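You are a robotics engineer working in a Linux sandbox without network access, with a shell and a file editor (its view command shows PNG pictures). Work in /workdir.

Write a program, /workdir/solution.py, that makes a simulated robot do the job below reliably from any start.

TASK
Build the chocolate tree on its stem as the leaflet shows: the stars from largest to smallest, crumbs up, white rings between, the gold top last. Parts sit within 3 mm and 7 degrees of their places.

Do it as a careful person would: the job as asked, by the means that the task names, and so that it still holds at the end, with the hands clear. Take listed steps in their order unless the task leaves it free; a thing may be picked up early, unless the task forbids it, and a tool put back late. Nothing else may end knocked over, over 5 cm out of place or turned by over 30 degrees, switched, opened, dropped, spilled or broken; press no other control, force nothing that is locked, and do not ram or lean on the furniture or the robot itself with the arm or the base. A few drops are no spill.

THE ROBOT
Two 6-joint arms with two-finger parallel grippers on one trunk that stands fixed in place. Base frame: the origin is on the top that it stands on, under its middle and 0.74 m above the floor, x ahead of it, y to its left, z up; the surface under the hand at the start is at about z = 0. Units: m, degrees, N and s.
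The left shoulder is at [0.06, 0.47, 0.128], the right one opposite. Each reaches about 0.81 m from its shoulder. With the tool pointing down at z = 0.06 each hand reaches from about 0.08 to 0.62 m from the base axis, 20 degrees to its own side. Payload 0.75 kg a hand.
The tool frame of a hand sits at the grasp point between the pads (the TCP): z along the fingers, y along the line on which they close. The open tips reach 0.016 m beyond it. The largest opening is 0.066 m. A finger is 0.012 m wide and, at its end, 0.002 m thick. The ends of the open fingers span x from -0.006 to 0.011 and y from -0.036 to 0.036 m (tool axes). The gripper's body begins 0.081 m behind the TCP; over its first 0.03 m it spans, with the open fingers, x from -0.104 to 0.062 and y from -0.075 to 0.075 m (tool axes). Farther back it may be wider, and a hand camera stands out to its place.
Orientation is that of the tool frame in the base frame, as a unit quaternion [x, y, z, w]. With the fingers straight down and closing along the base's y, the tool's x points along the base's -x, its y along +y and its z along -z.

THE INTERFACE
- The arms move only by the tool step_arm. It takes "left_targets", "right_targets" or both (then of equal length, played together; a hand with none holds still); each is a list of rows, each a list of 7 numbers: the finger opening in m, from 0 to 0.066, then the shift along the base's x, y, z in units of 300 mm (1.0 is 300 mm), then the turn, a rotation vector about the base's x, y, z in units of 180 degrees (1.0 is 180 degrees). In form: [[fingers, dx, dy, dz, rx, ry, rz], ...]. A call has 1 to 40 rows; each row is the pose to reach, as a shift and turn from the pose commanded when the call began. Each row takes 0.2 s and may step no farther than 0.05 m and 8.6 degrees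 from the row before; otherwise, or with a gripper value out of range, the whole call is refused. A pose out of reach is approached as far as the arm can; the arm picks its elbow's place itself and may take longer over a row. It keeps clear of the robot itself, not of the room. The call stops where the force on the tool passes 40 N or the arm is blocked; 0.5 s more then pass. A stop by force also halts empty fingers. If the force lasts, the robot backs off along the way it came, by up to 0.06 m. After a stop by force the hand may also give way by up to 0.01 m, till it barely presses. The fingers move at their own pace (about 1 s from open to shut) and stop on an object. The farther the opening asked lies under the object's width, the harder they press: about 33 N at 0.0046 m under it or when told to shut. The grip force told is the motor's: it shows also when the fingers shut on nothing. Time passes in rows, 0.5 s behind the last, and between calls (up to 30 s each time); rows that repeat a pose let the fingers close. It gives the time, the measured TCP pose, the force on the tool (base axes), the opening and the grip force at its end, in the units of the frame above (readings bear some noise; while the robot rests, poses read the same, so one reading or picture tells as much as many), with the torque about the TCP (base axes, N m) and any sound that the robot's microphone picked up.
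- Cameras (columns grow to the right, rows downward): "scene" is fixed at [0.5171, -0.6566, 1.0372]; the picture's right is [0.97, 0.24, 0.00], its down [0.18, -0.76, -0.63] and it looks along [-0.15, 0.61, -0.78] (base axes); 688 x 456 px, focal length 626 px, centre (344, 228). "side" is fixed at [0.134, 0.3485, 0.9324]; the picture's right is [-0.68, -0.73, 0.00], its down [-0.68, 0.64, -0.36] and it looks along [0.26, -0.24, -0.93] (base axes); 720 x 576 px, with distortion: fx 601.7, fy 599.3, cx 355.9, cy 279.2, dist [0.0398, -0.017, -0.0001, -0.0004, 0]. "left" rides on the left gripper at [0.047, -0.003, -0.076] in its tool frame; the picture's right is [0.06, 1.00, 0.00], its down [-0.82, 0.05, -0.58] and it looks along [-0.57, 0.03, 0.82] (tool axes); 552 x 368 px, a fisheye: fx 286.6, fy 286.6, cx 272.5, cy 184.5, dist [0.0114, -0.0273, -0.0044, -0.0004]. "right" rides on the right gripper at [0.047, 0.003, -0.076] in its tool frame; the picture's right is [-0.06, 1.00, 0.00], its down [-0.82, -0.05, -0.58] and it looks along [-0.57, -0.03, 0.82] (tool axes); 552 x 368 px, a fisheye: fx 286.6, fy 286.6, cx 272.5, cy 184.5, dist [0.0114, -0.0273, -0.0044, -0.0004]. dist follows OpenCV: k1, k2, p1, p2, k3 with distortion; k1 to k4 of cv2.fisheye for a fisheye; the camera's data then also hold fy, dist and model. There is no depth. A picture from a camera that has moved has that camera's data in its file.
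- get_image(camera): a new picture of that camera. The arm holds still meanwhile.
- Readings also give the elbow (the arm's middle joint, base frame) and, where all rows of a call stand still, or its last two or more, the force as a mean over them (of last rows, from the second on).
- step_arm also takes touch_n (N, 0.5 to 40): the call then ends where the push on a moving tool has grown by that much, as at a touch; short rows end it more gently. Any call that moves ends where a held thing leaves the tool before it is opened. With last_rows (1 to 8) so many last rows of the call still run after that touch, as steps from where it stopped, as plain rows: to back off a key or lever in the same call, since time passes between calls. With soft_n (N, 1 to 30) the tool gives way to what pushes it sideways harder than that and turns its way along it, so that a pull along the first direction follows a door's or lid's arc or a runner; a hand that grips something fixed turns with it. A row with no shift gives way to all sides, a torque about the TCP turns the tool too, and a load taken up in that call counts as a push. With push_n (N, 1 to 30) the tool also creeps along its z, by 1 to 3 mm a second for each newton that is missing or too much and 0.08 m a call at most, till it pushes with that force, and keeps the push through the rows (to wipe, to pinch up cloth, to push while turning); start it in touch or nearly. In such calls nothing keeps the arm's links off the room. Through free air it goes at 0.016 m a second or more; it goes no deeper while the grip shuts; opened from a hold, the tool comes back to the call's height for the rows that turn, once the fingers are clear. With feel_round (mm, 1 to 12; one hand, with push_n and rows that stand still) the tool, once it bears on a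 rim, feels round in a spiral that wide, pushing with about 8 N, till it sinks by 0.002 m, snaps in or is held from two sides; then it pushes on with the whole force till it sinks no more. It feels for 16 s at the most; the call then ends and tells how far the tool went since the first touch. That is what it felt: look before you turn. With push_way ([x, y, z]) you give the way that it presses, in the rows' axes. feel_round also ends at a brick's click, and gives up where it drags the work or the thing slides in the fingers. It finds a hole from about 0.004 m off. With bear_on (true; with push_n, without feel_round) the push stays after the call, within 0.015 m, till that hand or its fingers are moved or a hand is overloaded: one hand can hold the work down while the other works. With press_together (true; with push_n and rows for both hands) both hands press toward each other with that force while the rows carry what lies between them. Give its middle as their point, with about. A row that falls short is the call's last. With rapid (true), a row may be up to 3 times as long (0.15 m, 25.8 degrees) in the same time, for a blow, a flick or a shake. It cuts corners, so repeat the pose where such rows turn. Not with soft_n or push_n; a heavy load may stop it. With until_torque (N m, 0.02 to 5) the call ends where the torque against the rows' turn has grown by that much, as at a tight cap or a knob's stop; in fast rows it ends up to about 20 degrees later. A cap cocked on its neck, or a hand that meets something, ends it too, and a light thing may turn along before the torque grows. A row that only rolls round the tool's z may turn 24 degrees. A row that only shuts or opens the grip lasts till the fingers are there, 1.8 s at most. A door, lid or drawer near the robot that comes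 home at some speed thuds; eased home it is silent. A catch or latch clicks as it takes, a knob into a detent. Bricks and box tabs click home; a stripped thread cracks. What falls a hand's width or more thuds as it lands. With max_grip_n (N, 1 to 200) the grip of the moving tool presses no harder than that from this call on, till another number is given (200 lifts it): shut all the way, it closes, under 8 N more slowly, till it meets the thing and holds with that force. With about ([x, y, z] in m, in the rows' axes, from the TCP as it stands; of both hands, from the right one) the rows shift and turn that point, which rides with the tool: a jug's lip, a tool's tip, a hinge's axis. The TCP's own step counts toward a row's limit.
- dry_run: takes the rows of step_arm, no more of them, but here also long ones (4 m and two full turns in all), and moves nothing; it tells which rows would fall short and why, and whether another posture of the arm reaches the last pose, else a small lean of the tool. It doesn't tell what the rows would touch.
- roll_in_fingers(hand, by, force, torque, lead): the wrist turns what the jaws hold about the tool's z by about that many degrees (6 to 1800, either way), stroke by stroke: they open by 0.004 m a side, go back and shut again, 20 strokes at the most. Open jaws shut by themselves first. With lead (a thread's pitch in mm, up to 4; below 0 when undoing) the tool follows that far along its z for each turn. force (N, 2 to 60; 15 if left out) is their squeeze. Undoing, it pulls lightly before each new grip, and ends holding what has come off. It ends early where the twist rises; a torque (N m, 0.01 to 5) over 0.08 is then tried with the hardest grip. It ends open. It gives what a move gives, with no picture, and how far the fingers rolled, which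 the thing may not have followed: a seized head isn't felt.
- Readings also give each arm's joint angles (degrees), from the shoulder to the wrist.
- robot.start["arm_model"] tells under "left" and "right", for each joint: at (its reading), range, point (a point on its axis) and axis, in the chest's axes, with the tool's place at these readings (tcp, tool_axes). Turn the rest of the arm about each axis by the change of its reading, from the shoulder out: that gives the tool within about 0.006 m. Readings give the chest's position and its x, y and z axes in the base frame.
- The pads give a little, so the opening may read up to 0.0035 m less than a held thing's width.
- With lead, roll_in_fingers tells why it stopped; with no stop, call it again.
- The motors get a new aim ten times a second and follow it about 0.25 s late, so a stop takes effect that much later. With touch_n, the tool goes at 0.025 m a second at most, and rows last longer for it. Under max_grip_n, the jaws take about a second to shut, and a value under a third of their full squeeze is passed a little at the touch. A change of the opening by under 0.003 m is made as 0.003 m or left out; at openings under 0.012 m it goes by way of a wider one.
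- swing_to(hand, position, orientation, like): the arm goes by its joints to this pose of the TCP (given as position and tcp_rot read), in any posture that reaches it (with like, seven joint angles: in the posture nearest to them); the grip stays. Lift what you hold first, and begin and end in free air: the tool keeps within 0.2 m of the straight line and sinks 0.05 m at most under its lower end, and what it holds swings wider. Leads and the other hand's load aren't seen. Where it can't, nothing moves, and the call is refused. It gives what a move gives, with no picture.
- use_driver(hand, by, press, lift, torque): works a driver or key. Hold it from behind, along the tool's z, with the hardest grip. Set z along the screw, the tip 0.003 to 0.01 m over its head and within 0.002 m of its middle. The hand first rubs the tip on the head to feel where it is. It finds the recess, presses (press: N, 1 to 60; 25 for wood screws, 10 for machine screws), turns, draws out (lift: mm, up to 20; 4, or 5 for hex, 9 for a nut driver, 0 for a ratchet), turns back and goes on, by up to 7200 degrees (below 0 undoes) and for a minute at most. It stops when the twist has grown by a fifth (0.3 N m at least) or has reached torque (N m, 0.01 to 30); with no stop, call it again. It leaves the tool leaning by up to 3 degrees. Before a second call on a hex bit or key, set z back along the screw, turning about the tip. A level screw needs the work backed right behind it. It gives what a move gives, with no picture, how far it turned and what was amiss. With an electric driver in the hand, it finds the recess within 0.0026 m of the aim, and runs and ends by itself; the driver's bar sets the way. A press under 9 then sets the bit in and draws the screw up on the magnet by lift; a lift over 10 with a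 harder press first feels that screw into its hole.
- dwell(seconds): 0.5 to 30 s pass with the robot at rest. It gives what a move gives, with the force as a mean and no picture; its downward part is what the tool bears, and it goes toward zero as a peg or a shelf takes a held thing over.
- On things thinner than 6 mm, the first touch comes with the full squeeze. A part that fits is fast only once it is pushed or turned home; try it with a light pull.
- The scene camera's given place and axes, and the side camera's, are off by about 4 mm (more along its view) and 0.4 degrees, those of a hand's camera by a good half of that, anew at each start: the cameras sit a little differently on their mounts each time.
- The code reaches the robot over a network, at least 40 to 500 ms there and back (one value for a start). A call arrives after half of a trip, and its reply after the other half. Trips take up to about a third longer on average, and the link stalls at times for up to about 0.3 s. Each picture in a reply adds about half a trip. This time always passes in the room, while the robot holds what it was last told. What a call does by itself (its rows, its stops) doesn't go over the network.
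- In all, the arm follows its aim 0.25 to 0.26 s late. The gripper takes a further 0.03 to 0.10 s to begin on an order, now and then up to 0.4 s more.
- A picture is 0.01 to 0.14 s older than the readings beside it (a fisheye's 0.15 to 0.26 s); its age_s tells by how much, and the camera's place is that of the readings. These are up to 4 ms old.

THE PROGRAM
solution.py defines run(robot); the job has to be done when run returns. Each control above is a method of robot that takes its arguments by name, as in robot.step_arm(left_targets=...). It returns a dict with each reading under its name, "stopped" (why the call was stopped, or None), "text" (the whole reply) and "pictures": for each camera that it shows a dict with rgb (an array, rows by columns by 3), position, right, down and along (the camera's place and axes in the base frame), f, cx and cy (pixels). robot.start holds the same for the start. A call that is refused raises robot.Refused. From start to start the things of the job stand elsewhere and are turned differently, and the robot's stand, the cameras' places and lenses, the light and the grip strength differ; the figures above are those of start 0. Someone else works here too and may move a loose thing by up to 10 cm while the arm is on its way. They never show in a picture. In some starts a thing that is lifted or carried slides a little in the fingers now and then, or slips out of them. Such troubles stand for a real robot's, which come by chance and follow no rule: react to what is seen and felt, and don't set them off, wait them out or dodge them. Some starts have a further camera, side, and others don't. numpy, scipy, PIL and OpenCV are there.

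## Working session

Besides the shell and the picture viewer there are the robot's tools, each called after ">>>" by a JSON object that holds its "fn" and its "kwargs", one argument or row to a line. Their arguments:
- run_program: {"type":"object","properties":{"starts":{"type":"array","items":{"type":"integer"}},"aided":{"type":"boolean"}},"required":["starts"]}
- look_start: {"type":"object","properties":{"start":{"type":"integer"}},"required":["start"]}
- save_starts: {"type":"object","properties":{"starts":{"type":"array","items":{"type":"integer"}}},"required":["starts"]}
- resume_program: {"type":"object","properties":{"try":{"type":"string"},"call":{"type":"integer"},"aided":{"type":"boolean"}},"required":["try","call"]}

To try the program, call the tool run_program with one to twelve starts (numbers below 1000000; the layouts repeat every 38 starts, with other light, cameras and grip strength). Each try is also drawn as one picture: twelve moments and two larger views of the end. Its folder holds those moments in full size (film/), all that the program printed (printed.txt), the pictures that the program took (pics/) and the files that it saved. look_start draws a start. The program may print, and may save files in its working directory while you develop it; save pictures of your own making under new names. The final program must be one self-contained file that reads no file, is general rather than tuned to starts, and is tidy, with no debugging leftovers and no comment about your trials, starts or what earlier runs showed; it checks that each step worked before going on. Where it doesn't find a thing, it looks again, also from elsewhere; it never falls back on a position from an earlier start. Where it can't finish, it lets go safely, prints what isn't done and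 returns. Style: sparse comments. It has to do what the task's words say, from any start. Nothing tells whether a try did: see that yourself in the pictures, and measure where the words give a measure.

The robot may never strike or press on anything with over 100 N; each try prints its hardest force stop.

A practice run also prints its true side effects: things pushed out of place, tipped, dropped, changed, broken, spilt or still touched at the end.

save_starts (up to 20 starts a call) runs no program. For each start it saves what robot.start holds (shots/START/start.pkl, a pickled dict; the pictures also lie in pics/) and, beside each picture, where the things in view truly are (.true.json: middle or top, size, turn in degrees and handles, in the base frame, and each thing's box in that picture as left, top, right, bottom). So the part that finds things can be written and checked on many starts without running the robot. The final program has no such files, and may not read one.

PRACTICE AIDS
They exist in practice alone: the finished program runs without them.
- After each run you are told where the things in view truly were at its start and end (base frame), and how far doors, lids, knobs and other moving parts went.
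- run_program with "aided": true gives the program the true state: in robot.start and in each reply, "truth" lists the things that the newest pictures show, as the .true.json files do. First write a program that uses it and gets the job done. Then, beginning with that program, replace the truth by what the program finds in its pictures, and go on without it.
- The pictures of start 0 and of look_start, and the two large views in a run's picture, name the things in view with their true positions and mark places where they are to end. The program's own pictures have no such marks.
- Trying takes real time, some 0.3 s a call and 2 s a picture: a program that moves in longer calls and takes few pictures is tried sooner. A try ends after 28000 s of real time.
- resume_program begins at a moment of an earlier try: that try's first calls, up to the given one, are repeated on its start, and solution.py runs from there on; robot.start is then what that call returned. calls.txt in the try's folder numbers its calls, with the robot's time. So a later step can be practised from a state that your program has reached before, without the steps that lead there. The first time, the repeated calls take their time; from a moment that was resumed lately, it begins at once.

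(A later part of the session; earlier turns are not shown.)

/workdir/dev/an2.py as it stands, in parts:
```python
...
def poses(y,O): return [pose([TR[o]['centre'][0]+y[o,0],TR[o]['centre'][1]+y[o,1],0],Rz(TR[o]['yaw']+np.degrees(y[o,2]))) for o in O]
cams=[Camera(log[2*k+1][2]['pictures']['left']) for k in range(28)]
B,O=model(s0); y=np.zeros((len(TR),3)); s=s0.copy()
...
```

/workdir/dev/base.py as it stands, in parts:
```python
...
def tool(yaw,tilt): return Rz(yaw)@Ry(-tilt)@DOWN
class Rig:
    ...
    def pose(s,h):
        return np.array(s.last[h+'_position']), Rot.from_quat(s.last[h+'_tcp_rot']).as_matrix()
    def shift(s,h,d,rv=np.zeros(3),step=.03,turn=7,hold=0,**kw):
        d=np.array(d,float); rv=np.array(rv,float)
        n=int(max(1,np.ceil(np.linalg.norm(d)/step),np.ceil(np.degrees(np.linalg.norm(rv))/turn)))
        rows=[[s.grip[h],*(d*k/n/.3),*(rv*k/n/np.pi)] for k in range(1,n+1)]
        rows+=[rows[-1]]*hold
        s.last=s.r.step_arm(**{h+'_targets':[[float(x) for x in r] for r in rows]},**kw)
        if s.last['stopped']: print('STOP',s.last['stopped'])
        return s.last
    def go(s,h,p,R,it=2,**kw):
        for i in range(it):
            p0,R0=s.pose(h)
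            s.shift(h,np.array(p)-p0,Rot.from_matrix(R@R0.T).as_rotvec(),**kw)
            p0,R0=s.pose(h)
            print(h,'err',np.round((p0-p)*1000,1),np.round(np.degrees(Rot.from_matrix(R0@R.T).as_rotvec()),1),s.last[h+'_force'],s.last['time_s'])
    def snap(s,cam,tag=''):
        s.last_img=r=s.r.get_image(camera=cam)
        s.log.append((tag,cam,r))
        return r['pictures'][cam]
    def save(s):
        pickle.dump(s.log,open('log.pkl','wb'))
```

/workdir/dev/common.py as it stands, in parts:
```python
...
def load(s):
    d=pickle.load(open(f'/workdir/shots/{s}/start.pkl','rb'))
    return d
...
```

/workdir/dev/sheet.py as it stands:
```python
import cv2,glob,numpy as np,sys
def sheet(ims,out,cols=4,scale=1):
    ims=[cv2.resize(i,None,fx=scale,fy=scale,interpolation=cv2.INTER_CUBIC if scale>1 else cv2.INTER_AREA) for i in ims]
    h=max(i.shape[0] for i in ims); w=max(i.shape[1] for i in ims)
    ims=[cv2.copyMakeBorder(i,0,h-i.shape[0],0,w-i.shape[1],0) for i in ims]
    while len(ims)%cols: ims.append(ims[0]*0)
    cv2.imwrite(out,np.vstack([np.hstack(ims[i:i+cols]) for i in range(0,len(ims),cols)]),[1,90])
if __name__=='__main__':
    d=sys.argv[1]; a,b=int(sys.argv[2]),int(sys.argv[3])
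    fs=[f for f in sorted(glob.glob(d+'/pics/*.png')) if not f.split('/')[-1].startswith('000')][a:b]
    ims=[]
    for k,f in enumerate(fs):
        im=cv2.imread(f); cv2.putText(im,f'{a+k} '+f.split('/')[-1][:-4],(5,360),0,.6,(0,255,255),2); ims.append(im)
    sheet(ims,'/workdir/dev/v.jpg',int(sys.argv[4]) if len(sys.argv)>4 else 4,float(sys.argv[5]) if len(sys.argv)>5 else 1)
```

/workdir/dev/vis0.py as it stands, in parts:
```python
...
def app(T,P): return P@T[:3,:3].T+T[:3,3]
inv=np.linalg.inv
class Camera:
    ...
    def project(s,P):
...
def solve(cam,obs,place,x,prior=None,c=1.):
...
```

View /workdir/dev/v.jpg

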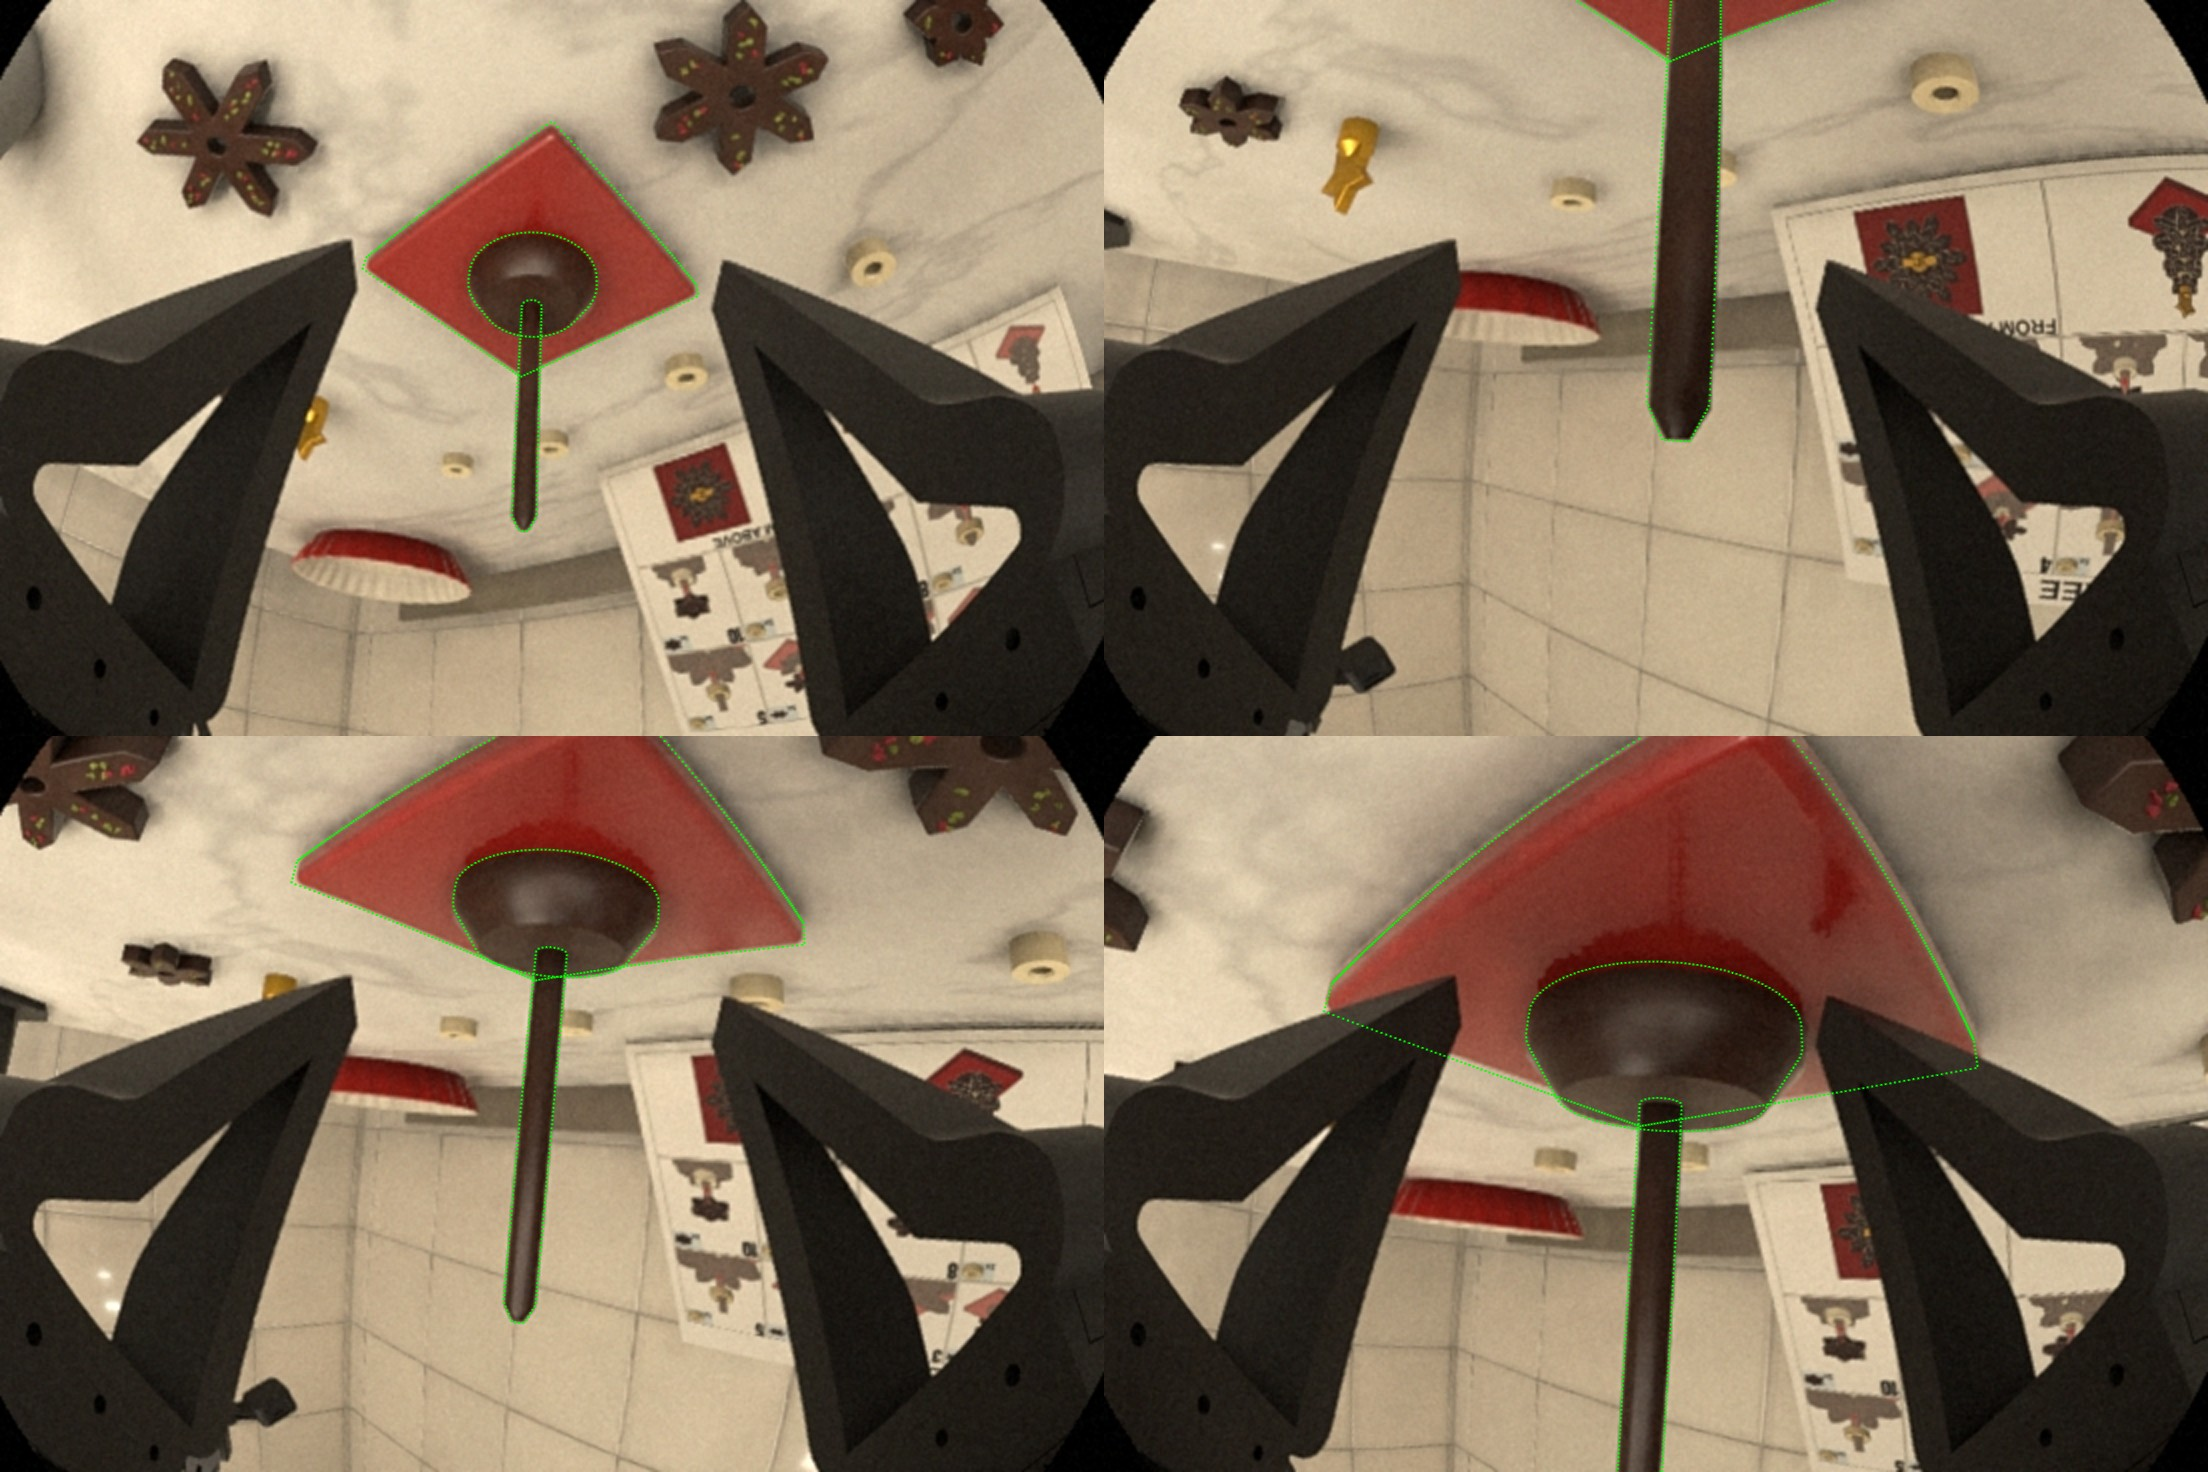

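```bash
cd /workdir; cat dev/base.py > solution.py; cat >> solution.py <<'E'
def run(robot):
    g=Rig(robot)
    def rec(tag,h='left'): g.log.append((tag,h,g.last))
    g.go('right',[.3,-.25,.25],tool(90,0),it=1)
    g.go('left',[.3,.08,.24],tool(0,0),it=2)
    def view(pt,yaw,tilt,dist):
        R=tool(yaw,tilt); al=R@[-.57,0,.82]
        g.go('right',np.array(pt)-al*dist-R@[.047,0,-.076],R,it=1)
        rec('view'); g.snap('right')
    view([.31,.08,.31],90,55,.27)
    view([.31,.08,.31],90,55,.21)
    view([.31,.08,.31],90,55,.27)
    g.go('left',[.3,.08,.27],tool(-90,60),it=1); view([.3,.13,.29],90,45,.27)
    g.go('left',[.3,.08,.27],tool(-90,0),it=1); view([.3,.08,.31],90,55,.27)
    g.go('right',[.3,-.3,.25],tool(60,0),it=1)
    g.go('left',[.45,.4,.15],tool(0,-20),it=1)
    for w in (.066,.05,.04,.028,.016,.010,0):
        g.grip['left']=w; g.shift('left',[0,0,0],hold=4); rec('grip'); g.snap('left'); print(w,g.last['left_gripper_width'])
    g.grip['left']=.066
    g.go('left',[.33,.2,.2],tool(-45,0),it=3)
    def seq(name,ds,**kw):
        for d in ds:
            p0,R0=g.pose('left'); g.shift('left',np.array(d)/1000,**kw); p1,R1=g.pose('left'); rec(('seq',d))
            print(name,d,np.round((p1-p0)*1000,1),np.round(np.degrees(Rot.from_matrix(R1@R0.T).as_rotvec()),1),g.last['left_force'],g.last['left_joint angles'],g.last['time_s'])
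    seq('x',[[2,0,0]]*6+[[-2,0,0]]*8+[[0,0,0]]*2)
    seq('y',[[0,2,0]]*6+[[0,-2,0]]*8)
    seq('z',[[0,0,-3]]*8+[[0,0,-10]]*3+[[0,0,3]]*8+[[0,0,10]]*2)
    print(g.last['text'])
    g.save()
E
```

```text
(no output)
```

>>> {"fn": "run_program", "kwargs": {
  "starts": [0]
}}

```text
start 0: the program ran to its end; ended at 87 s after 85 calls; force stops 0; side effects: none; picture: runs/006_start0/film.png
truly, at the start (base frame, m): chocolate tree stem middle [0.334, 0.103, 0.073], turned -92.0 degrees; largest chocolate star middle [0.158, 0.239, 0.006], turned -74.0 degrees; white chocolate ring middle [0.467, 0.12, 0.006], turned -78.0 degrees; large chocolate star middle [0.165, 0.055, 0.006], turned 155.0 degrees; white chocolate ring middle [0.488, -0.016, 0.006], turned -180.0 degrees; medium chocolate star middle [0.305, 0.243, 0.006], turned -95.0 degrees; white chocolate ring middle [0.442, 0.26, 0.006], turned -66.0 degrees; small chocolate star middle [0.257, -0.141, 0.006], turned -74.0 degrees; white chocolate ring middle [0.467, -0.108, 0.006], turned -70.0 degrees; smallest chocolate star middle [0.32, 0.352, 0.006], turned -52.0 degrees; gold tree top middle [0.33, -0.125, 0.026], turned -111.0 degrees; tree leaflet middle [0.655, 0.187, 0.133], turned -90.0 degrees
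truly, at the end (base frame, m): chocolate tree stem middle [0.334, 0.103, 0.073], turned -92.0 degrees; largest chocolate star middle [0.158, 0.239, 0.006], turned -74.0 degrees; white chocolate ring middle [0.467, 0.12, 0.006], turned -78.0 degrees; large chocolate star middle [0.165, 0.055, 0.006], turned 155.0 degrees; white chocolate ring middle [0.488, -0.016, 0.006], turned -180.0 degrees; medium chocolate star middle [0.305, 0.243, 0.006], turned -95.0 degrees; white chocolate ring middle [0.442, 0.26, 0.006], turned -66.0 degrees; small chocolate star middle [0.257, -0.141, 0.006], turned -74.0 degrees; white chocolate ring middle [0.467, -0.108, 0.006], turned -70.0 degrees; smallest chocolate star middle [0.32, 0.352, 0.006], turned -52.0 degrees; gold tree top middle [0.33, -0.125, 0.026], turned -111.0 degrees; tree leaflet middle [0.655, 0.187, 0.133], turned -90.0 degrees; pie dish middle [0.61, -0.43, 0.023], turned -90.0 degrees
0, 91.5, -0.5, 83.0, 0.8] 73.7
z [0, 0, -3] [ 0.3 -0.2 -3. ] [ 0.  -0.  -0.1] [1.3, -0.6, 4.4] [46.1, 3.5, 0.0, 92.1, -0.6, 82.3, 0.8] 74.5
z [0, 0, -3] [-0.6  0.4 -3.2] [0. 0. 0.] [1.5, -0.8, 5.6] [46.1, 3.5, 0.0, 92.7, -0.6, 81.8, 0.8] 75.4
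z [0, 0, -3] [ 0.5 -0.1 -2.3] [0. 0. 0.] [0.9, -1.6, 4.4] [46.1, 3.6, 0.0, 93.0, -0.6, 81.3, 0.8] 76.3
z [0, 0, -10] [-0.2 -0.1 -9.9] [0. 0. 0.] [0.7, -0.3, 4.1] [46.1, 3.9, 0.0, 94.6, -0.6, 79.5, 0.8] 77.1
z [0, 0, -10] [  0.3  -0.2 -10.6] [0. 0. 0.] [1.0, -0.9, 5.1] [46.1, 4.2, 0.0, 96.1, -0.6, 77.6, 0.8] 78.0
z [0, 0, -10] [  0.   -0.1 -10.4] [0. 0. 0.] [1.3, -0.2, 3.9] [46.1, 4.6, 0.0, 97.6, -0.6, 75.7, 0.8] 78.8
z [0, 0, 3] [-0.4  0.2 -0.3] [0.  0.1 0.1] [-0.1, 0.1, 0.6] [46.2, 4.6, 0.0, 97.7, -0.6, 75.7, 0.9] 79.7
z [0, 0, 3] [-1.4  1.5 -0.1] [0.6 0.5 0. ] [-5.0, 5.3, -4.2] [46.2, 4.6, 0.0, 97.7, -0.6, 76.4, 0.9] 80.5
z [0, 0, 3] [-0.4  0.3  1.8] [ 0.1  0.2 -0. ] [-4.0, 4.3, -4.1] [46.2, 4.6, 0.0, 97.3, -0.6, 77.0, 0.9] 81.4
z [0, 0, 3] [-0.1  0.2  1.9] [0.1 0.1 0. ] [-2.9, 3.8, -5.5] [46.2, 4.6, 0.0, 97.0, -0.6, 77.5, 0.9] 82.2
z [0, 0, 3] [ 0.3 -0.4  3. ] [0. 0. 0.] [-3.4, 4.8, -4.9] [46.2, 4.6, 0.0, 96.4, -0.6, 78.1, 0.9] 83.1
z [0, 0, 3] [0.  0.1 1.6] [ 0.1 -0.   0. ] [-2.7, 2.7, -5.6] [46.2, 4.6, 0.0, 96.1, -0.6, 78.5, 0.9] 83.9
z [0, 0, 3] [-0.1  0.   1.8] [0.1 0.1 0. ] [-1.6, 2.7, -5.3] [46.2, 4.6, 0.0, 95.7, -0.6, 79.0, 0.9] 84.8
z [0, 0, 3] [ 0.  -0.2  3.1] [0.  0.1 0. ] [-1.7, 1.5, -6.5] [46.2, 4.6, 0.0, 95.1, -0.6, 79.7, 0.9] 85.6
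z [0, 0, 10] [ 0.5 -0.4  8.6] [0.2 0.2 0. ] [0.6, -0.1, -5.5] [46.2, 4.6, 0.0, 93.5, -0.6, 81.5, 0.9] 86.5
z [0, 0, 10] [ 0.3 -0.5  9.2] [0.  0.1 0. ] [0.4, -1.5, -5.5] [46.2, 4.6, 0.0, 91.8, -0.6, 83.4, 0.9] 87.3
time_s: 87.3
left_position: [0.326, 0.1954, 0.1894]
left_tcp_rot: [0.385, 0.923, 0.004, 0.004]
left_force: [0.4, -1.5, -5.5]
left_torque: [-0.22, -0.09, 0.0]
left_gripper_width: 0.0659
left_grip_force: 0.1
left_joint angles: [46.2, 4.6, 0.0, 91.8, -0.6, 83.4, 0.9]
left_elbow: [0.1181, 0.4102, 0.4219]
right_position: [0.2973, -0.3022, 0.2565]
right_tcp_rot: [-0.504, 0.863, 0.0, 0.006]
right_force: [0.2, -0.7, -0.4]
right_torque: [0.03, -0.01, 0.02]
right_gripper_width: 0.0659
right_grip_force: 0.0
right_joint angles: [35.3, -13.3, 0.0, 98.9, -0.1, 93.7, -25.4]
right_elbow: [0.0511, -0.4762, 0.4339]
left joints allow a turn about the tool's z of: [170.0, -170.0]
chest position: [0.0001, -0.0001, 0.1279]
chest axes: [[1.0, 0.0, 0.0], [0.0, 1.0, 0.0], [0.0, 0.0, 1.0]]
```

```bash
cd /workdir; cat $(ls -d runs/*|tail -1)/printed.txt | cut -c1-150| head -90;  python3 dev/sheet.py $(ls -d runs/*|tail -1) 0 12
```

```text
right err [2.2 2.9 0.5] [0.  1.6 0. ] [7.3, 7.9, 3.0] 3.2
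left err [-0.5  1.2 -0.4] [ 0.2 -0.2  0. ] [-7.8, 12.3, -8.5] 5.0
left err [ 0.  -0.5  0.3] [ 0.2 -0.1  0. ] [-7.6, 11.3, -7.4] 5.8
right err [ 0.2 -3.5  1.2] [-0.5  0.3 -0.5] [3.1, 1.1, 4.5] 8.1
right err [-3.4 -1.7 -2.9] [0.2 0.3 0. ] [-5.7, -7.3, -2.1] 9.5
right err [ 5.   6.3 -1.4] [-0.  -0.1 -0.3] [7.5, 8.0, 3.1] 10.8
left err [ 1.6 -0.6  4.4] [-0.1  0.2 -0.9] [1.0, -0.6, 2.3] 14.6
right err [-2.4 -3.5  3.5] [ 0.8 -0.2  0. ] [-5.6, -6.8, -6.2] 15.7
left err [-0.3  0.8 -4.9] [ 0.1  0.7 -0. ] [-6.9, 12.9, -8.7] 18.4
right err [ 1.8  2.7 -3.7] [-0.7  0.4  0.5] [8.1, 6.2, 3.2] 19.4
right err [-3.4 -0.8  7.1] [ 0.8 -0.6  0.8] [-2.2, -1.1, -2.5] 22.1
left err [-2.8 -1.8  1.8] [ 0.7  0.  -0.7] [-12.4, 1.9, -4.4] 25.5
0.066 0.0659
0.05 0.05
0.04 0.04
0.028 0.0281
0.016 0.0158
0.01 0.0101
0 0.0
left err [-0.3  1.4 -7.3] [0.7 1.2 0.3] [3.0, -4.2, -2.2] 42.2
left err [ 0.5  1.3 -1.6] [0.  0.4 0.1] [0.4, -0.4, -4.4] 43.1
left err [ 0.1 -0.6 -0.4] [ 0.3 -0.2 -0.4] [1.2, -0.2, -4.8] 43.9
x [2, 0, 0] [ 0.8 -0.6  1.9] [-0.1 -0.3 -0. ] [-0.6, 0.8, -5.3] [45.3, 4.5, 0.0, 89.5, -0.5, 85.7, -0.1] 44.8
x [2, 0, 0] [ 1.5 -0.5  1.6] [-0.2 -0.2 -0. ] [-2.4, 2.0, -5.7] [45.2, 4.5, 0.0, 89.2, -0.5, 85.7, -0.2] 45.6
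x [2, 0, 0] [1.1 0.  1.4] [-0.2 -0.3 -0. ] [-5.0, 4.5, -3.8] [45.0, 4.5, 0.0, 89.0, -0.5, 85.7, -0.4] 46.5
x [2, 0, 0] [2.1 0.2 1.9] [-0.2 -0.3  0. ] [-6.0, 5.3, -4.6] [44.8, 4.5, 0.0, 88.6, -0.5, 85.7, -0.6] 47.3
x [2, 0, 0] [3.2 0.5 2.2] [-0.2 -0.3 -0. ] [-7.8, 7.4, -4.6] [44.5, 4.7, 0.0, 88.0, -0.5, 85.8, -0.9] 48.2
x [2, 0, 0] [ 1.4 -0.2 -0.3] [0. 0. 0.] [-7.0, 7.2, -5.6] [44.3, 4.9, 0.0, 87.8, -0.5, 85.8, -1.1] 49.0
x [-2, 0, 0] [0.1 0.  0.1] [0. 0. 0.] [-5.5, 5.0, -3.3] [44.3, 4.9, 0.0, 87.8, -0.5, 85.8, -1.1] 49.9
x [-2, 0, 0] [-0.5 -0.5  0. ] [0.  0.1 0.1] [3.9, -1.9, 2.2] [44.4, 4.9, 0.0, 87.8, -0.5, 85.8, -1.0] 50.7
x [-2, 0, 0] [-1.4 -0.6 -0.8] [ 0.   0.1 -0. ] [6.8, -5.2, 3.6] [44.6, 4.9, 0.0, 88.0, -0.5, 85.8, -0.7] 51.6
x [-2, 0, 0] [-1.7  0.5 -2.1] [0.3 0.2 0. ] [8.3, -7.4, 3.1] [44.8, 4.9, 0.0, 88.4, -0.5, 85.8, -0.6] 52.5
x [-2, 0, 0] [-1.7 -0.5 -1.1] [ 0.   0.1 -0.1] [9.2, -9.3, 4.0] [45.0, 4.8, 0.0, 88.6, -0.5, 85.7, -0.4] 53.3
x [-2, 0, 0] [-1.7  0.2 -0.2] [0.  0.1 0.1] [8.8, -8.2, 3.5] [45.2, 4.6, 0.0, 88.9, -0.5, 85.7, -0.2] 54.1
x [-2, 0, 0] [-2.8 -0.1  0.6] [-0.  -0.1 -0.2] [9.7, -9.3, 3.1] [45.4, 4.2, 0.0, 89.3, -0.5, 85.7, 0.1] 55.0
x [-2, 0, 0] [-1.7  0.3  0.1] [0. 0. 0.] [9.2, -8.7, 3.1] [45.6, 3.9, 0.0, 89.7, -0.5, 85.6, 0.2] 55.9
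x [0, 0, 0] [-0.1  0.1  0. ] [0. 0. 0.] [9.7, -8.3, 3.3] [45.6, 3.9, 0.0, 89.7, -0.5, 85.6, 0.2] 56.7
x [0, 0, 0] [-0.1  0.1  0. ] [0. 0. 0.] [7.7, -8.1, 3.5] [45.6, 3.9, 0.0, 89.7, -0.5, 85.6, 0.2] 57.5
y [0, 2, 0] [-0.8  0.6  0.2] [0. 0. 0.] [9.4, -8.9, 2.9] [45.6, 3.7, 0.0, 89.9, -0.5, 85.6, 0.2] 58.4
y [0, 2, 0] [-0.9  1.  -0.6] [0. 0. 0.] [8.8, -8.9, 2.7] [45.6, 3.4, 0.0, 90.4, -0.5, 85.4, 0.2] 59.2
y [0, 2, 0] [-0.3  1.7  0.4] [0. 0. 0.] [8.6, -9.5, 2.5] [45.5, 3.1, 0.0, 90.6, -0.5, 85.3, 0.1] 60.1
y [0, 2, 0] [-0.3  2.6 -0.5] [0. 0. 0.] [9.0, -8.8, 4.0] [45.2, 2.8, 0.0, 91.2, -0.5, 85.2, -0.2] 60.9
y [0, 2, 0] [0.  1.5 0.4] [0. 0. 0.] [9.0, -9.6, 4.2] [45.0, 2.5, 0.0, 91.4, -0.5, 85.2, -0.4] 61.8
y [0, 2, 0] [0.8 2.3 0.2] [0. 0. 0.] [7.1, -7.8, 1.8] [44.7, 2.4, 0.0, 91.6, -0.5, 85.1, -0.7] 62.6
y [0, -2, 0] [0.  0.2 0.3] [0. 0. 0.] [6.7, -5.6, 2.5] [44.7, 2.3, 0.0, 91.7, -0.5, 85.1, -0.7] 63.5
y [0, -2, 0] [0.  0.  0.1] [-0.  -0.1 -0. ] [0.6, -0.5, -0.9] [44.7, 2.3, 0.0, 91.7, -0.5, 85.1, -0.7] 64.4
y [0, -2, 0] [-1.4 -1.5 -0.2] [-0.   0.   0.1] [-3.2, 4.7, -4.7] [45.0, 2.3, 0.0, 91.6, -0.5, 85.1, -0.3] 65.2
y [0, -2, 0] [ 0.  -2.3  2.4] [-0.3 -0.2 -0.2] [-6.2, 7.2, -5.1] [45.3, 2.3, 0.0, 91.2, -0.5, 85.2, -0.1] 66.1
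y [0, -2, 0] [-0.4 -2.   0.7] [-0.  -0.1  0. ] [-6.3, 8.6, -5.1] [45.5, 2.4, 0.0, 90.8, -0.5, 85.3, 0.1] 66.9
y [0, -2, 0] [ 1.  -1.6 -0.4] [0. 0. 0.] [-7.7, 7.9, -5.1] [45.6, 2.8, 0.0, 90.5, -0.5, 85.3, 0.2] 67.8
y [0, -2, 0] [ 0.  -1.9  1.1] [0. 0. 0.] [-7.2, 7.7, -4.2] [45.8, 3.0, 0.0, 90.1, -0.5, 85.4, 0.5] 68.6
y [0, -2, 0] [-0.4 -2.5 -0.4] [-0.2 -0.1 -0. ] [-6.7, 6.5, -4.9] [46.1, 3.2, 0.0, 89.8, -0.5, 85.5, 0.7] 69.5
z [0, 0, -3] [ 0.5 -0.4 -0.2] [0. 0. 0.] [-2.1, 2.6, 0.7] [46.1, 3.3, 0.0, 89.7, -0.5, 85.2, 0.7] 70.3
z [0, 0, -3] [ 1.  -1.1 -1.4] [-0.3 -0.4 -0. ] [0.3, -0.4, 4.9] [46.1, 3.3, 0.0, 90.0, -0.5, 84.6, 0.7] 71.2
z [0, 0, -3] [-0.2 -0.1 -2.6] [-0.   0.   0.1] [1.1, -1.0, 5.3] [46.1, 3.3, 0.0, 90.5, -0.5, 84.1, 0.8] 72.0
z [0, 0, -3] [ 0.3  0.  -3.7] [ 0.  -0.  -0.1] [1.3, -0.5, 4.6] [46.1, 3.4, 0.0, 91.1, -0.5, 83.5, 0.8] 72.9
z [0, 0, -3] [-0.5  0.1 -2.5] [-0.   0.   0.1] [1.8, -0.7, 4.9] [46.1, 3.4, 0.0, 91.5, -0.5, 83.0, 0.8] 73.7
z [0, 0, -3] [ 0.3 -0.2 -3. ] [ 0.  -0.  -0.1] [1.3, -0.6, 4.4] [46.1, 3.5, 0.0, 92.1, -0.6, 82.3, 0.8] 74.5
z [0, 0, -3] [-0.6  0.4 -3.2] [0. 0. 0.] [1.5, -0.8, 5.6] [46.1, 3.5, 0.0, 92.7, -0.6, 81.8, 0.8] 75.4
z [0, 0, -3] [ 0.5 -0.1 -2.3] [0. 0. 0.] [0.9, -1.6, 4.4] [46.1, 3.6, 0.0, 93.0, -0.6, 81.3, 0.8] 76.3
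z [0, 0, -10] [-0.2 -0.1 -9.9] [0. 0. 0.] [0.7, -0.3, 4.1] [46.1, 3.9, 0.0, 94.6, -0.6, 79.5, 0.8] 77.1
z [0, 0, -10] [  0.3  -0.2 -10.6] [0. 0. 0.] [1.0, -0.9, 5.1] [46.1, 4.2, 0.0, 96.1, -0.6, 77.6, 0.8] 78.0
z [0, 0, -10] [  0.   -0.1 -10.4] [0. 0. 0.] [1.3, -0.2, 3.9] [46.1, 4.6, 0.0, 97.6, -0.6, 75.7, 0.8] 78.8
z [0, 0, 3] [-0.4  0.2 -0.3] [0.  0.1 0.1] [-0.1, 0.1, 0.6] [46.2, 4.6, 0.0, 97.7, -0.6, 75.7, 0.9] 79.7
z [0, 0, 3] [-1.4  1.5 -0.1] [0.6 0.5 0. ] [-5.0, 5.3, -4.2] [46.2, 4.6, 0.0, 97.7, -0.6, 76.4, 0.9] 80.5
z [0, 0, 3] [-0.4  0.3  1.8] [ 0.1  0.2 -0. ] [-4.0, 4.3, -4.1] [46.2, 4.6, 0.0, 97.3, -0.6, 77.0, 0.9] 81.4
z [0, 0, 3] [-0.1  0.2  1.9] [0.1 0.1 0. ] [-2.9, 3.8, -5.5] [46.2, 4.6, 0.0, 97.0, -0.6, 77.5, 0.9] 82.2
z [0, 0, 3] [ 0.3 -0.4  3. ] [0. 0. 0.] [-3.4, 4.8, -4.9] [46.2, 4.6, 0.0, 96.4, -0.6, 78.1, 0.9] 83.1
z [0, 0, 3] [0.  0.1 1.6] [ 0.1 -0.   0. ] [-2.7, 2.7, -5.6] [46.2, 4.6, 0.0, 96.1, -0.6, 78.5, 0.9] 83.9
z [0, 0, 3] [-0.1  0.   1.8] [0.1 0.1 0. ] [-1.6, 2.7, -5.3] [46.2, 4.6, 0.0, 95.7, -0.6, 79.0, 0.9] 84.8
z [0, 0, 3] [ 0.  -0.2  3.1] [0.  0.1 0. ] [-1.7, 1.5, -6.5] [46.2, 4.6, 0.0, 95.1, -0.6, 79.7, 0.9] 85.6
z [0, 0, 10] [ 0.5 -0.4  8.6] [0.2 0.2 0. ] [0.6, -0.1, -5.5] [46.2, 4.6, 0.0, 93.5, -0.6, 81.5, 0.9] 86.5
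z [0, 0, 10] [ 0.3 -0.5  9.2] [0.  0.1 0. ] [0.4, -1.5, -5.5] [46.2, 4.6, 0.0, 91.8, -0.6, 83.4, 0.9] 87.3
time_s: 87.3
left_position: [0.326, 0.1954, 0.1894]
left_tcp_rot: [0.385, 0.923, 0.004, 0.004]
left_force: [0.4, -1.5, -5.5]
left_torque: [-0.22, -0.09, 0.0]
left_gripper_width: 0.0659
left_grip_force: 0.1
left_joint angles: [46.2, 4.6, 0.0, 91.8, -0.6, 83.4, 0.9]
left_elbow: [0.1181, 0.4102, 0.4219]
right_position: [0.2973, -0.3022, 0.2565]
right_tcp_rot: [-0.504, 0.863, 0.0, 0.006]
right_force: [0.2, -0.7, -0.4]
right_torque: [0.03, -0.01, 0.02]
right_gripper_width: 0.0659
right_grip_force: 0.0
right_joint angles: [35.3, -13.3, 0.0, 98.9, -0.1, 93.7, -25.4]
right_elbow: [0.0511, -0.4762, 0.4339]
```

View /workdir/dev/v.jpg

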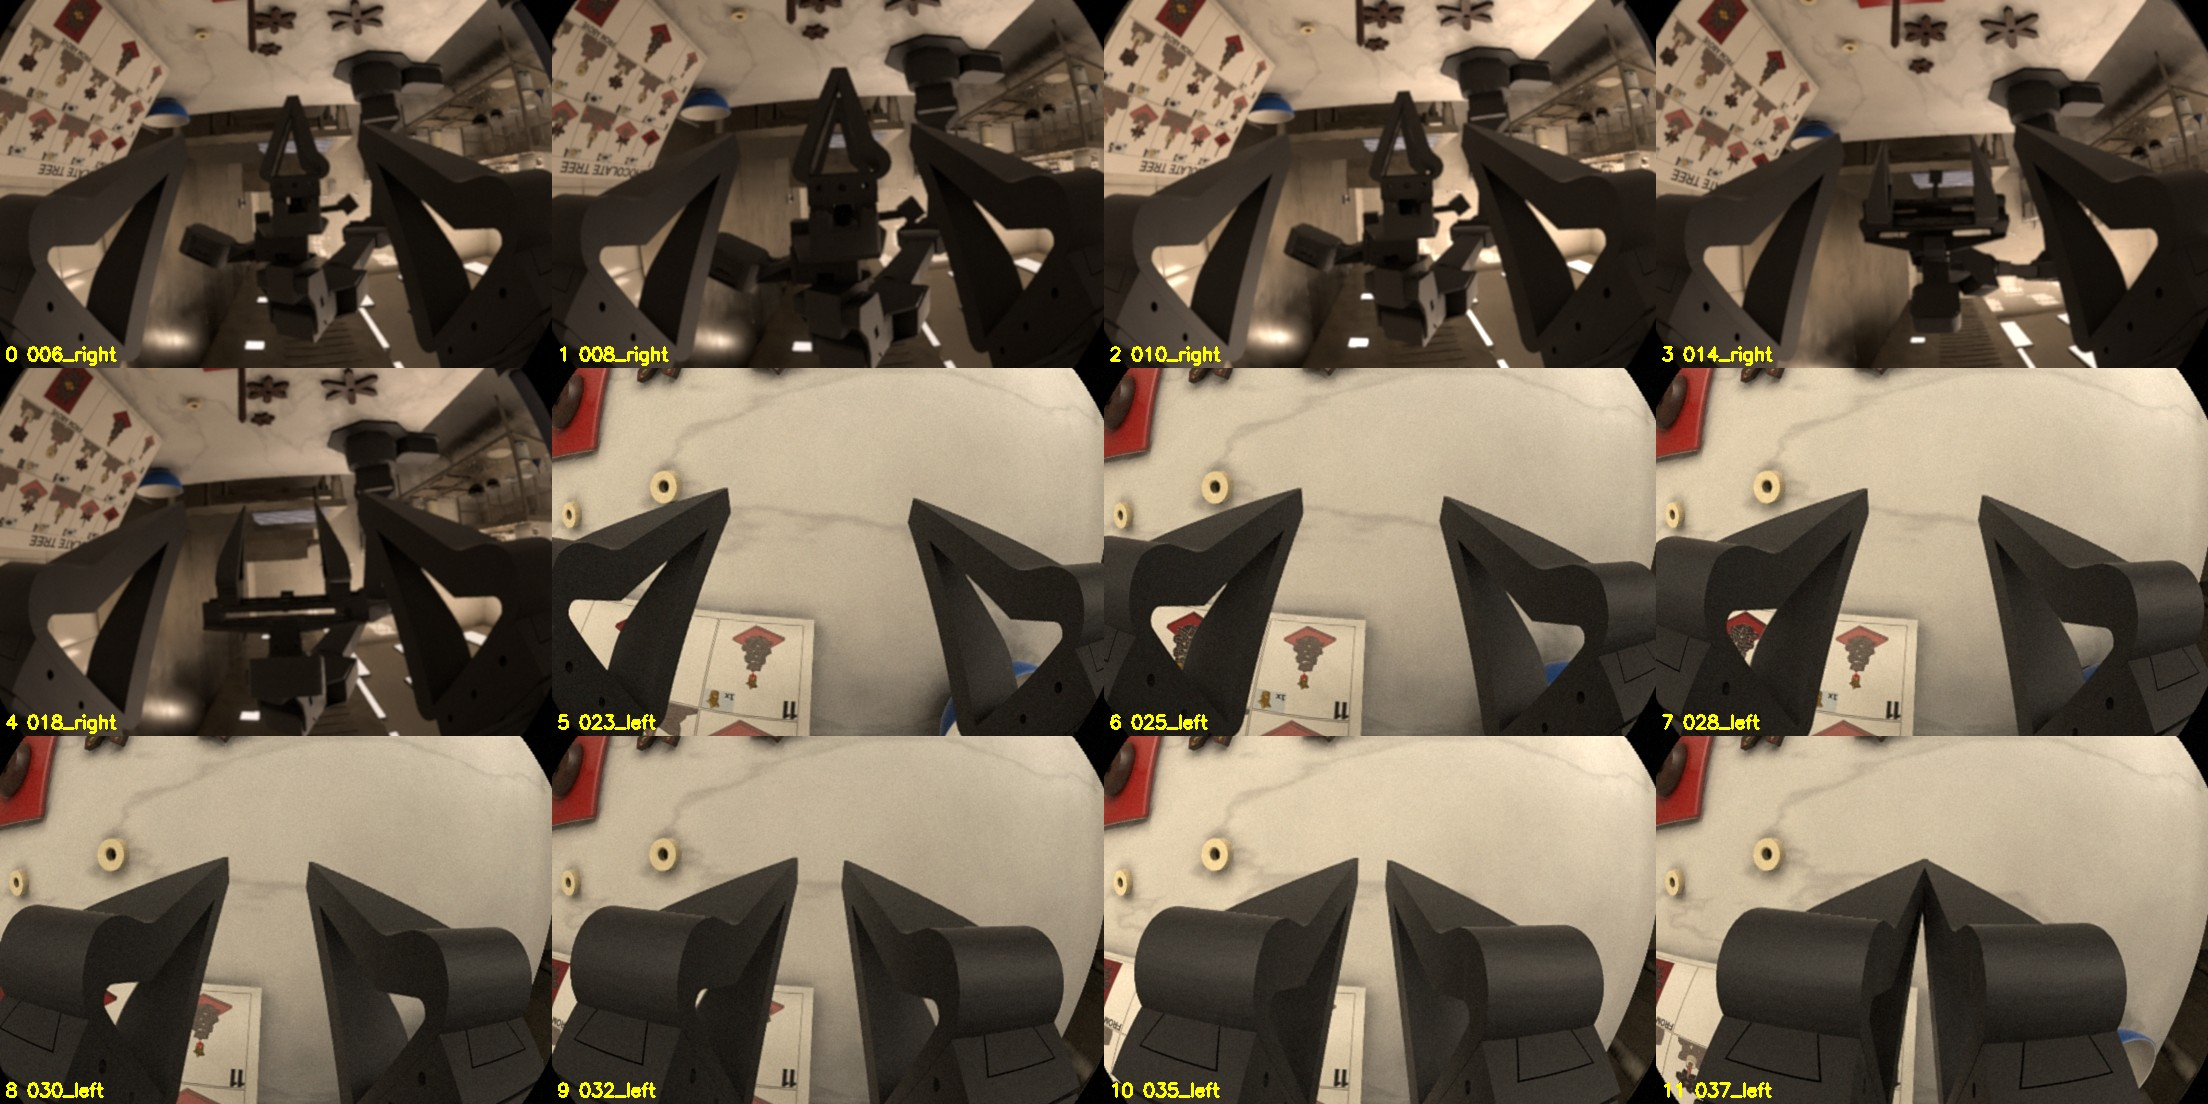

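```bash
cd /workdir; cat > dev/an3.py <<'E'
from vis0 import *; from common import *; from sheet import sheet
log=pickle.load(open('/workdir/runs/006_start0/log.pkl','rb'))
ims=[]
for k,ax in ((2,'x'),(8,'y')):
    mv=log[k][2]; cam=Camera(log[k+1][2]['pictures']['right'])
    Tt=pose(mv['left_position'],Rot.from_quat(mv['left_tcp_rot']).as_matrix())
    s=5000; u,v=np.meshgrid((np.arange(1100)-600)/s,(np.arange(1100)-900)/s)
    P=np.stack([u,0*u,v],-1) if ax=='x' else np.stack([0*u,u,v],-1)
    q=cam.project(app(inv(cam.T)@Tt,P)).astype(np.float32)
    im=cv2.remap(cam.rgb[:,:,::-1],q,None,cv2.INTER_CUBIC); im=(255*np.clip(im/150,0,1)**.6).astype(np.uint8).copy()
    for a in range(-12,11,2):
        cv2.line(im,(600+a*50,0),(600+a*50,1100),(0,255,0),1); cv2.putText(im,str(a*10),(600+a*50,20),0,.6,(0,0,255),2)
    for a in range(-18,5,2):
        cv2.line(im,(0,900+a*50),(1100,900+a*50),(0,255,0),1); cv2.putText(im,str(a*10),(5,900+a*50),0,.6,(0,0,255),2)
    ims.append(im)
sheet(ims,'v.jpg',2,.8)
E
cd dev; python3 an3.py
```

```text
(no output)
```

View /workdir/dev/v.jpg

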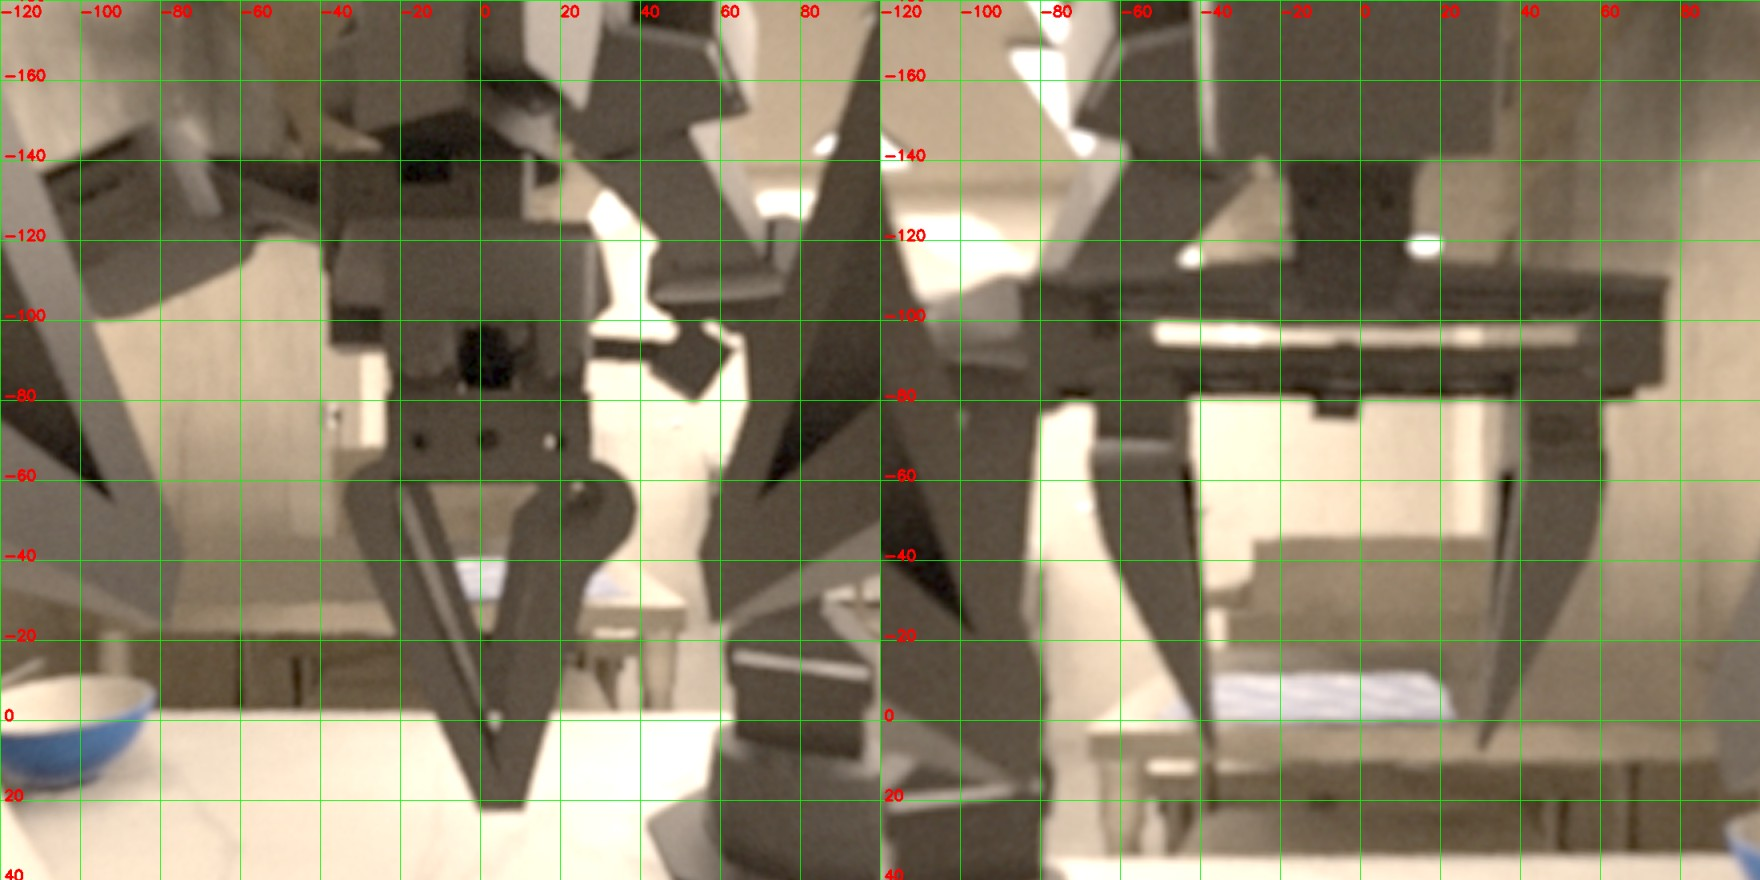

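```bash
cd /workdir; cat > dev/an4.py <<'E'
from vis0 import *; from common import *
np.set_printoptions(suppress=True,linewidth=200,precision=2)
log=pickle.load(open('/workdir/runs/006_start0/log.pkl','rb'))
M=load(0)['arm_model']['left']; use=[0,1,3,4,5,6]
def jac(q,p):
    T=np.eye(4); cols=[]
    for j in use:
        a=T[:3,:3]@M['axis'][j]; o=app(T,np.array(M['point'][j]))+[0,0,.128]
        cols.append(np.r_[np.cross(a,p-o),a])
        R=Rot.from_rotvec(np.array(M['axis'][j])*np.radians(q[j]-M['at'][j])).as_matrix()
        T=T@pose(M['point'][j]-R@M['point'][j],R)
    return np.array(cols).T, app(T,np.array(M['tcp']))+[0,0,.128]
prev=None; D=[]
for tag,h,r in log:
    if tag[0]!='seq': continue
    p=np.array(r['left_position']); R=Rot.from_quat(r['left_tcp_rot']); J,pp=jac(r['left_joint angles'],p)
    tau=J.T@np.r_[r['left_force'],r['left_torque']]
    if prev:
        dq=np.degrees(np.linalg.solve(J,np.r_[p-prev[0],(R*prev[1].inv()).as_rotvec()])); dc=np.degrees(np.linalg.solve(J,np.r_[np.array(tag[1])/1000,0,0,0]))
        print(tag[1],dc,dq,tau); D.append((dc-dq,tau-prev[2]))
    prev=(p,R,tau)
D=np.array(D); C=np.cumsum(D,0); C-=C.mean(0)
print((C[:,0]*C[:,1]).sum(0)/(C[:,0]**2).sum(0), pp-p)
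log=pickle.load(open('/workdir/runs/005_start0/log.pkl','rb'))
for tag,h,r in log:
    if tag=='move' and h=='left':
        p=np.array(r['left_position']);J,pp=jac(r['left_joint angles'],p); print(J.T@np.r_[r['left_force'],r['left_torque']],(pp-p)*1000,r['left_joint angles'])
E
cd dev; python3 an4.py
```

```text
Traceback (most recent call last):
  File "/workdir/dev/an4.py", line 15, in <module>
    if tag[0]!='seq': continue
       ~~~^^^
IndexError: string index out of range
```

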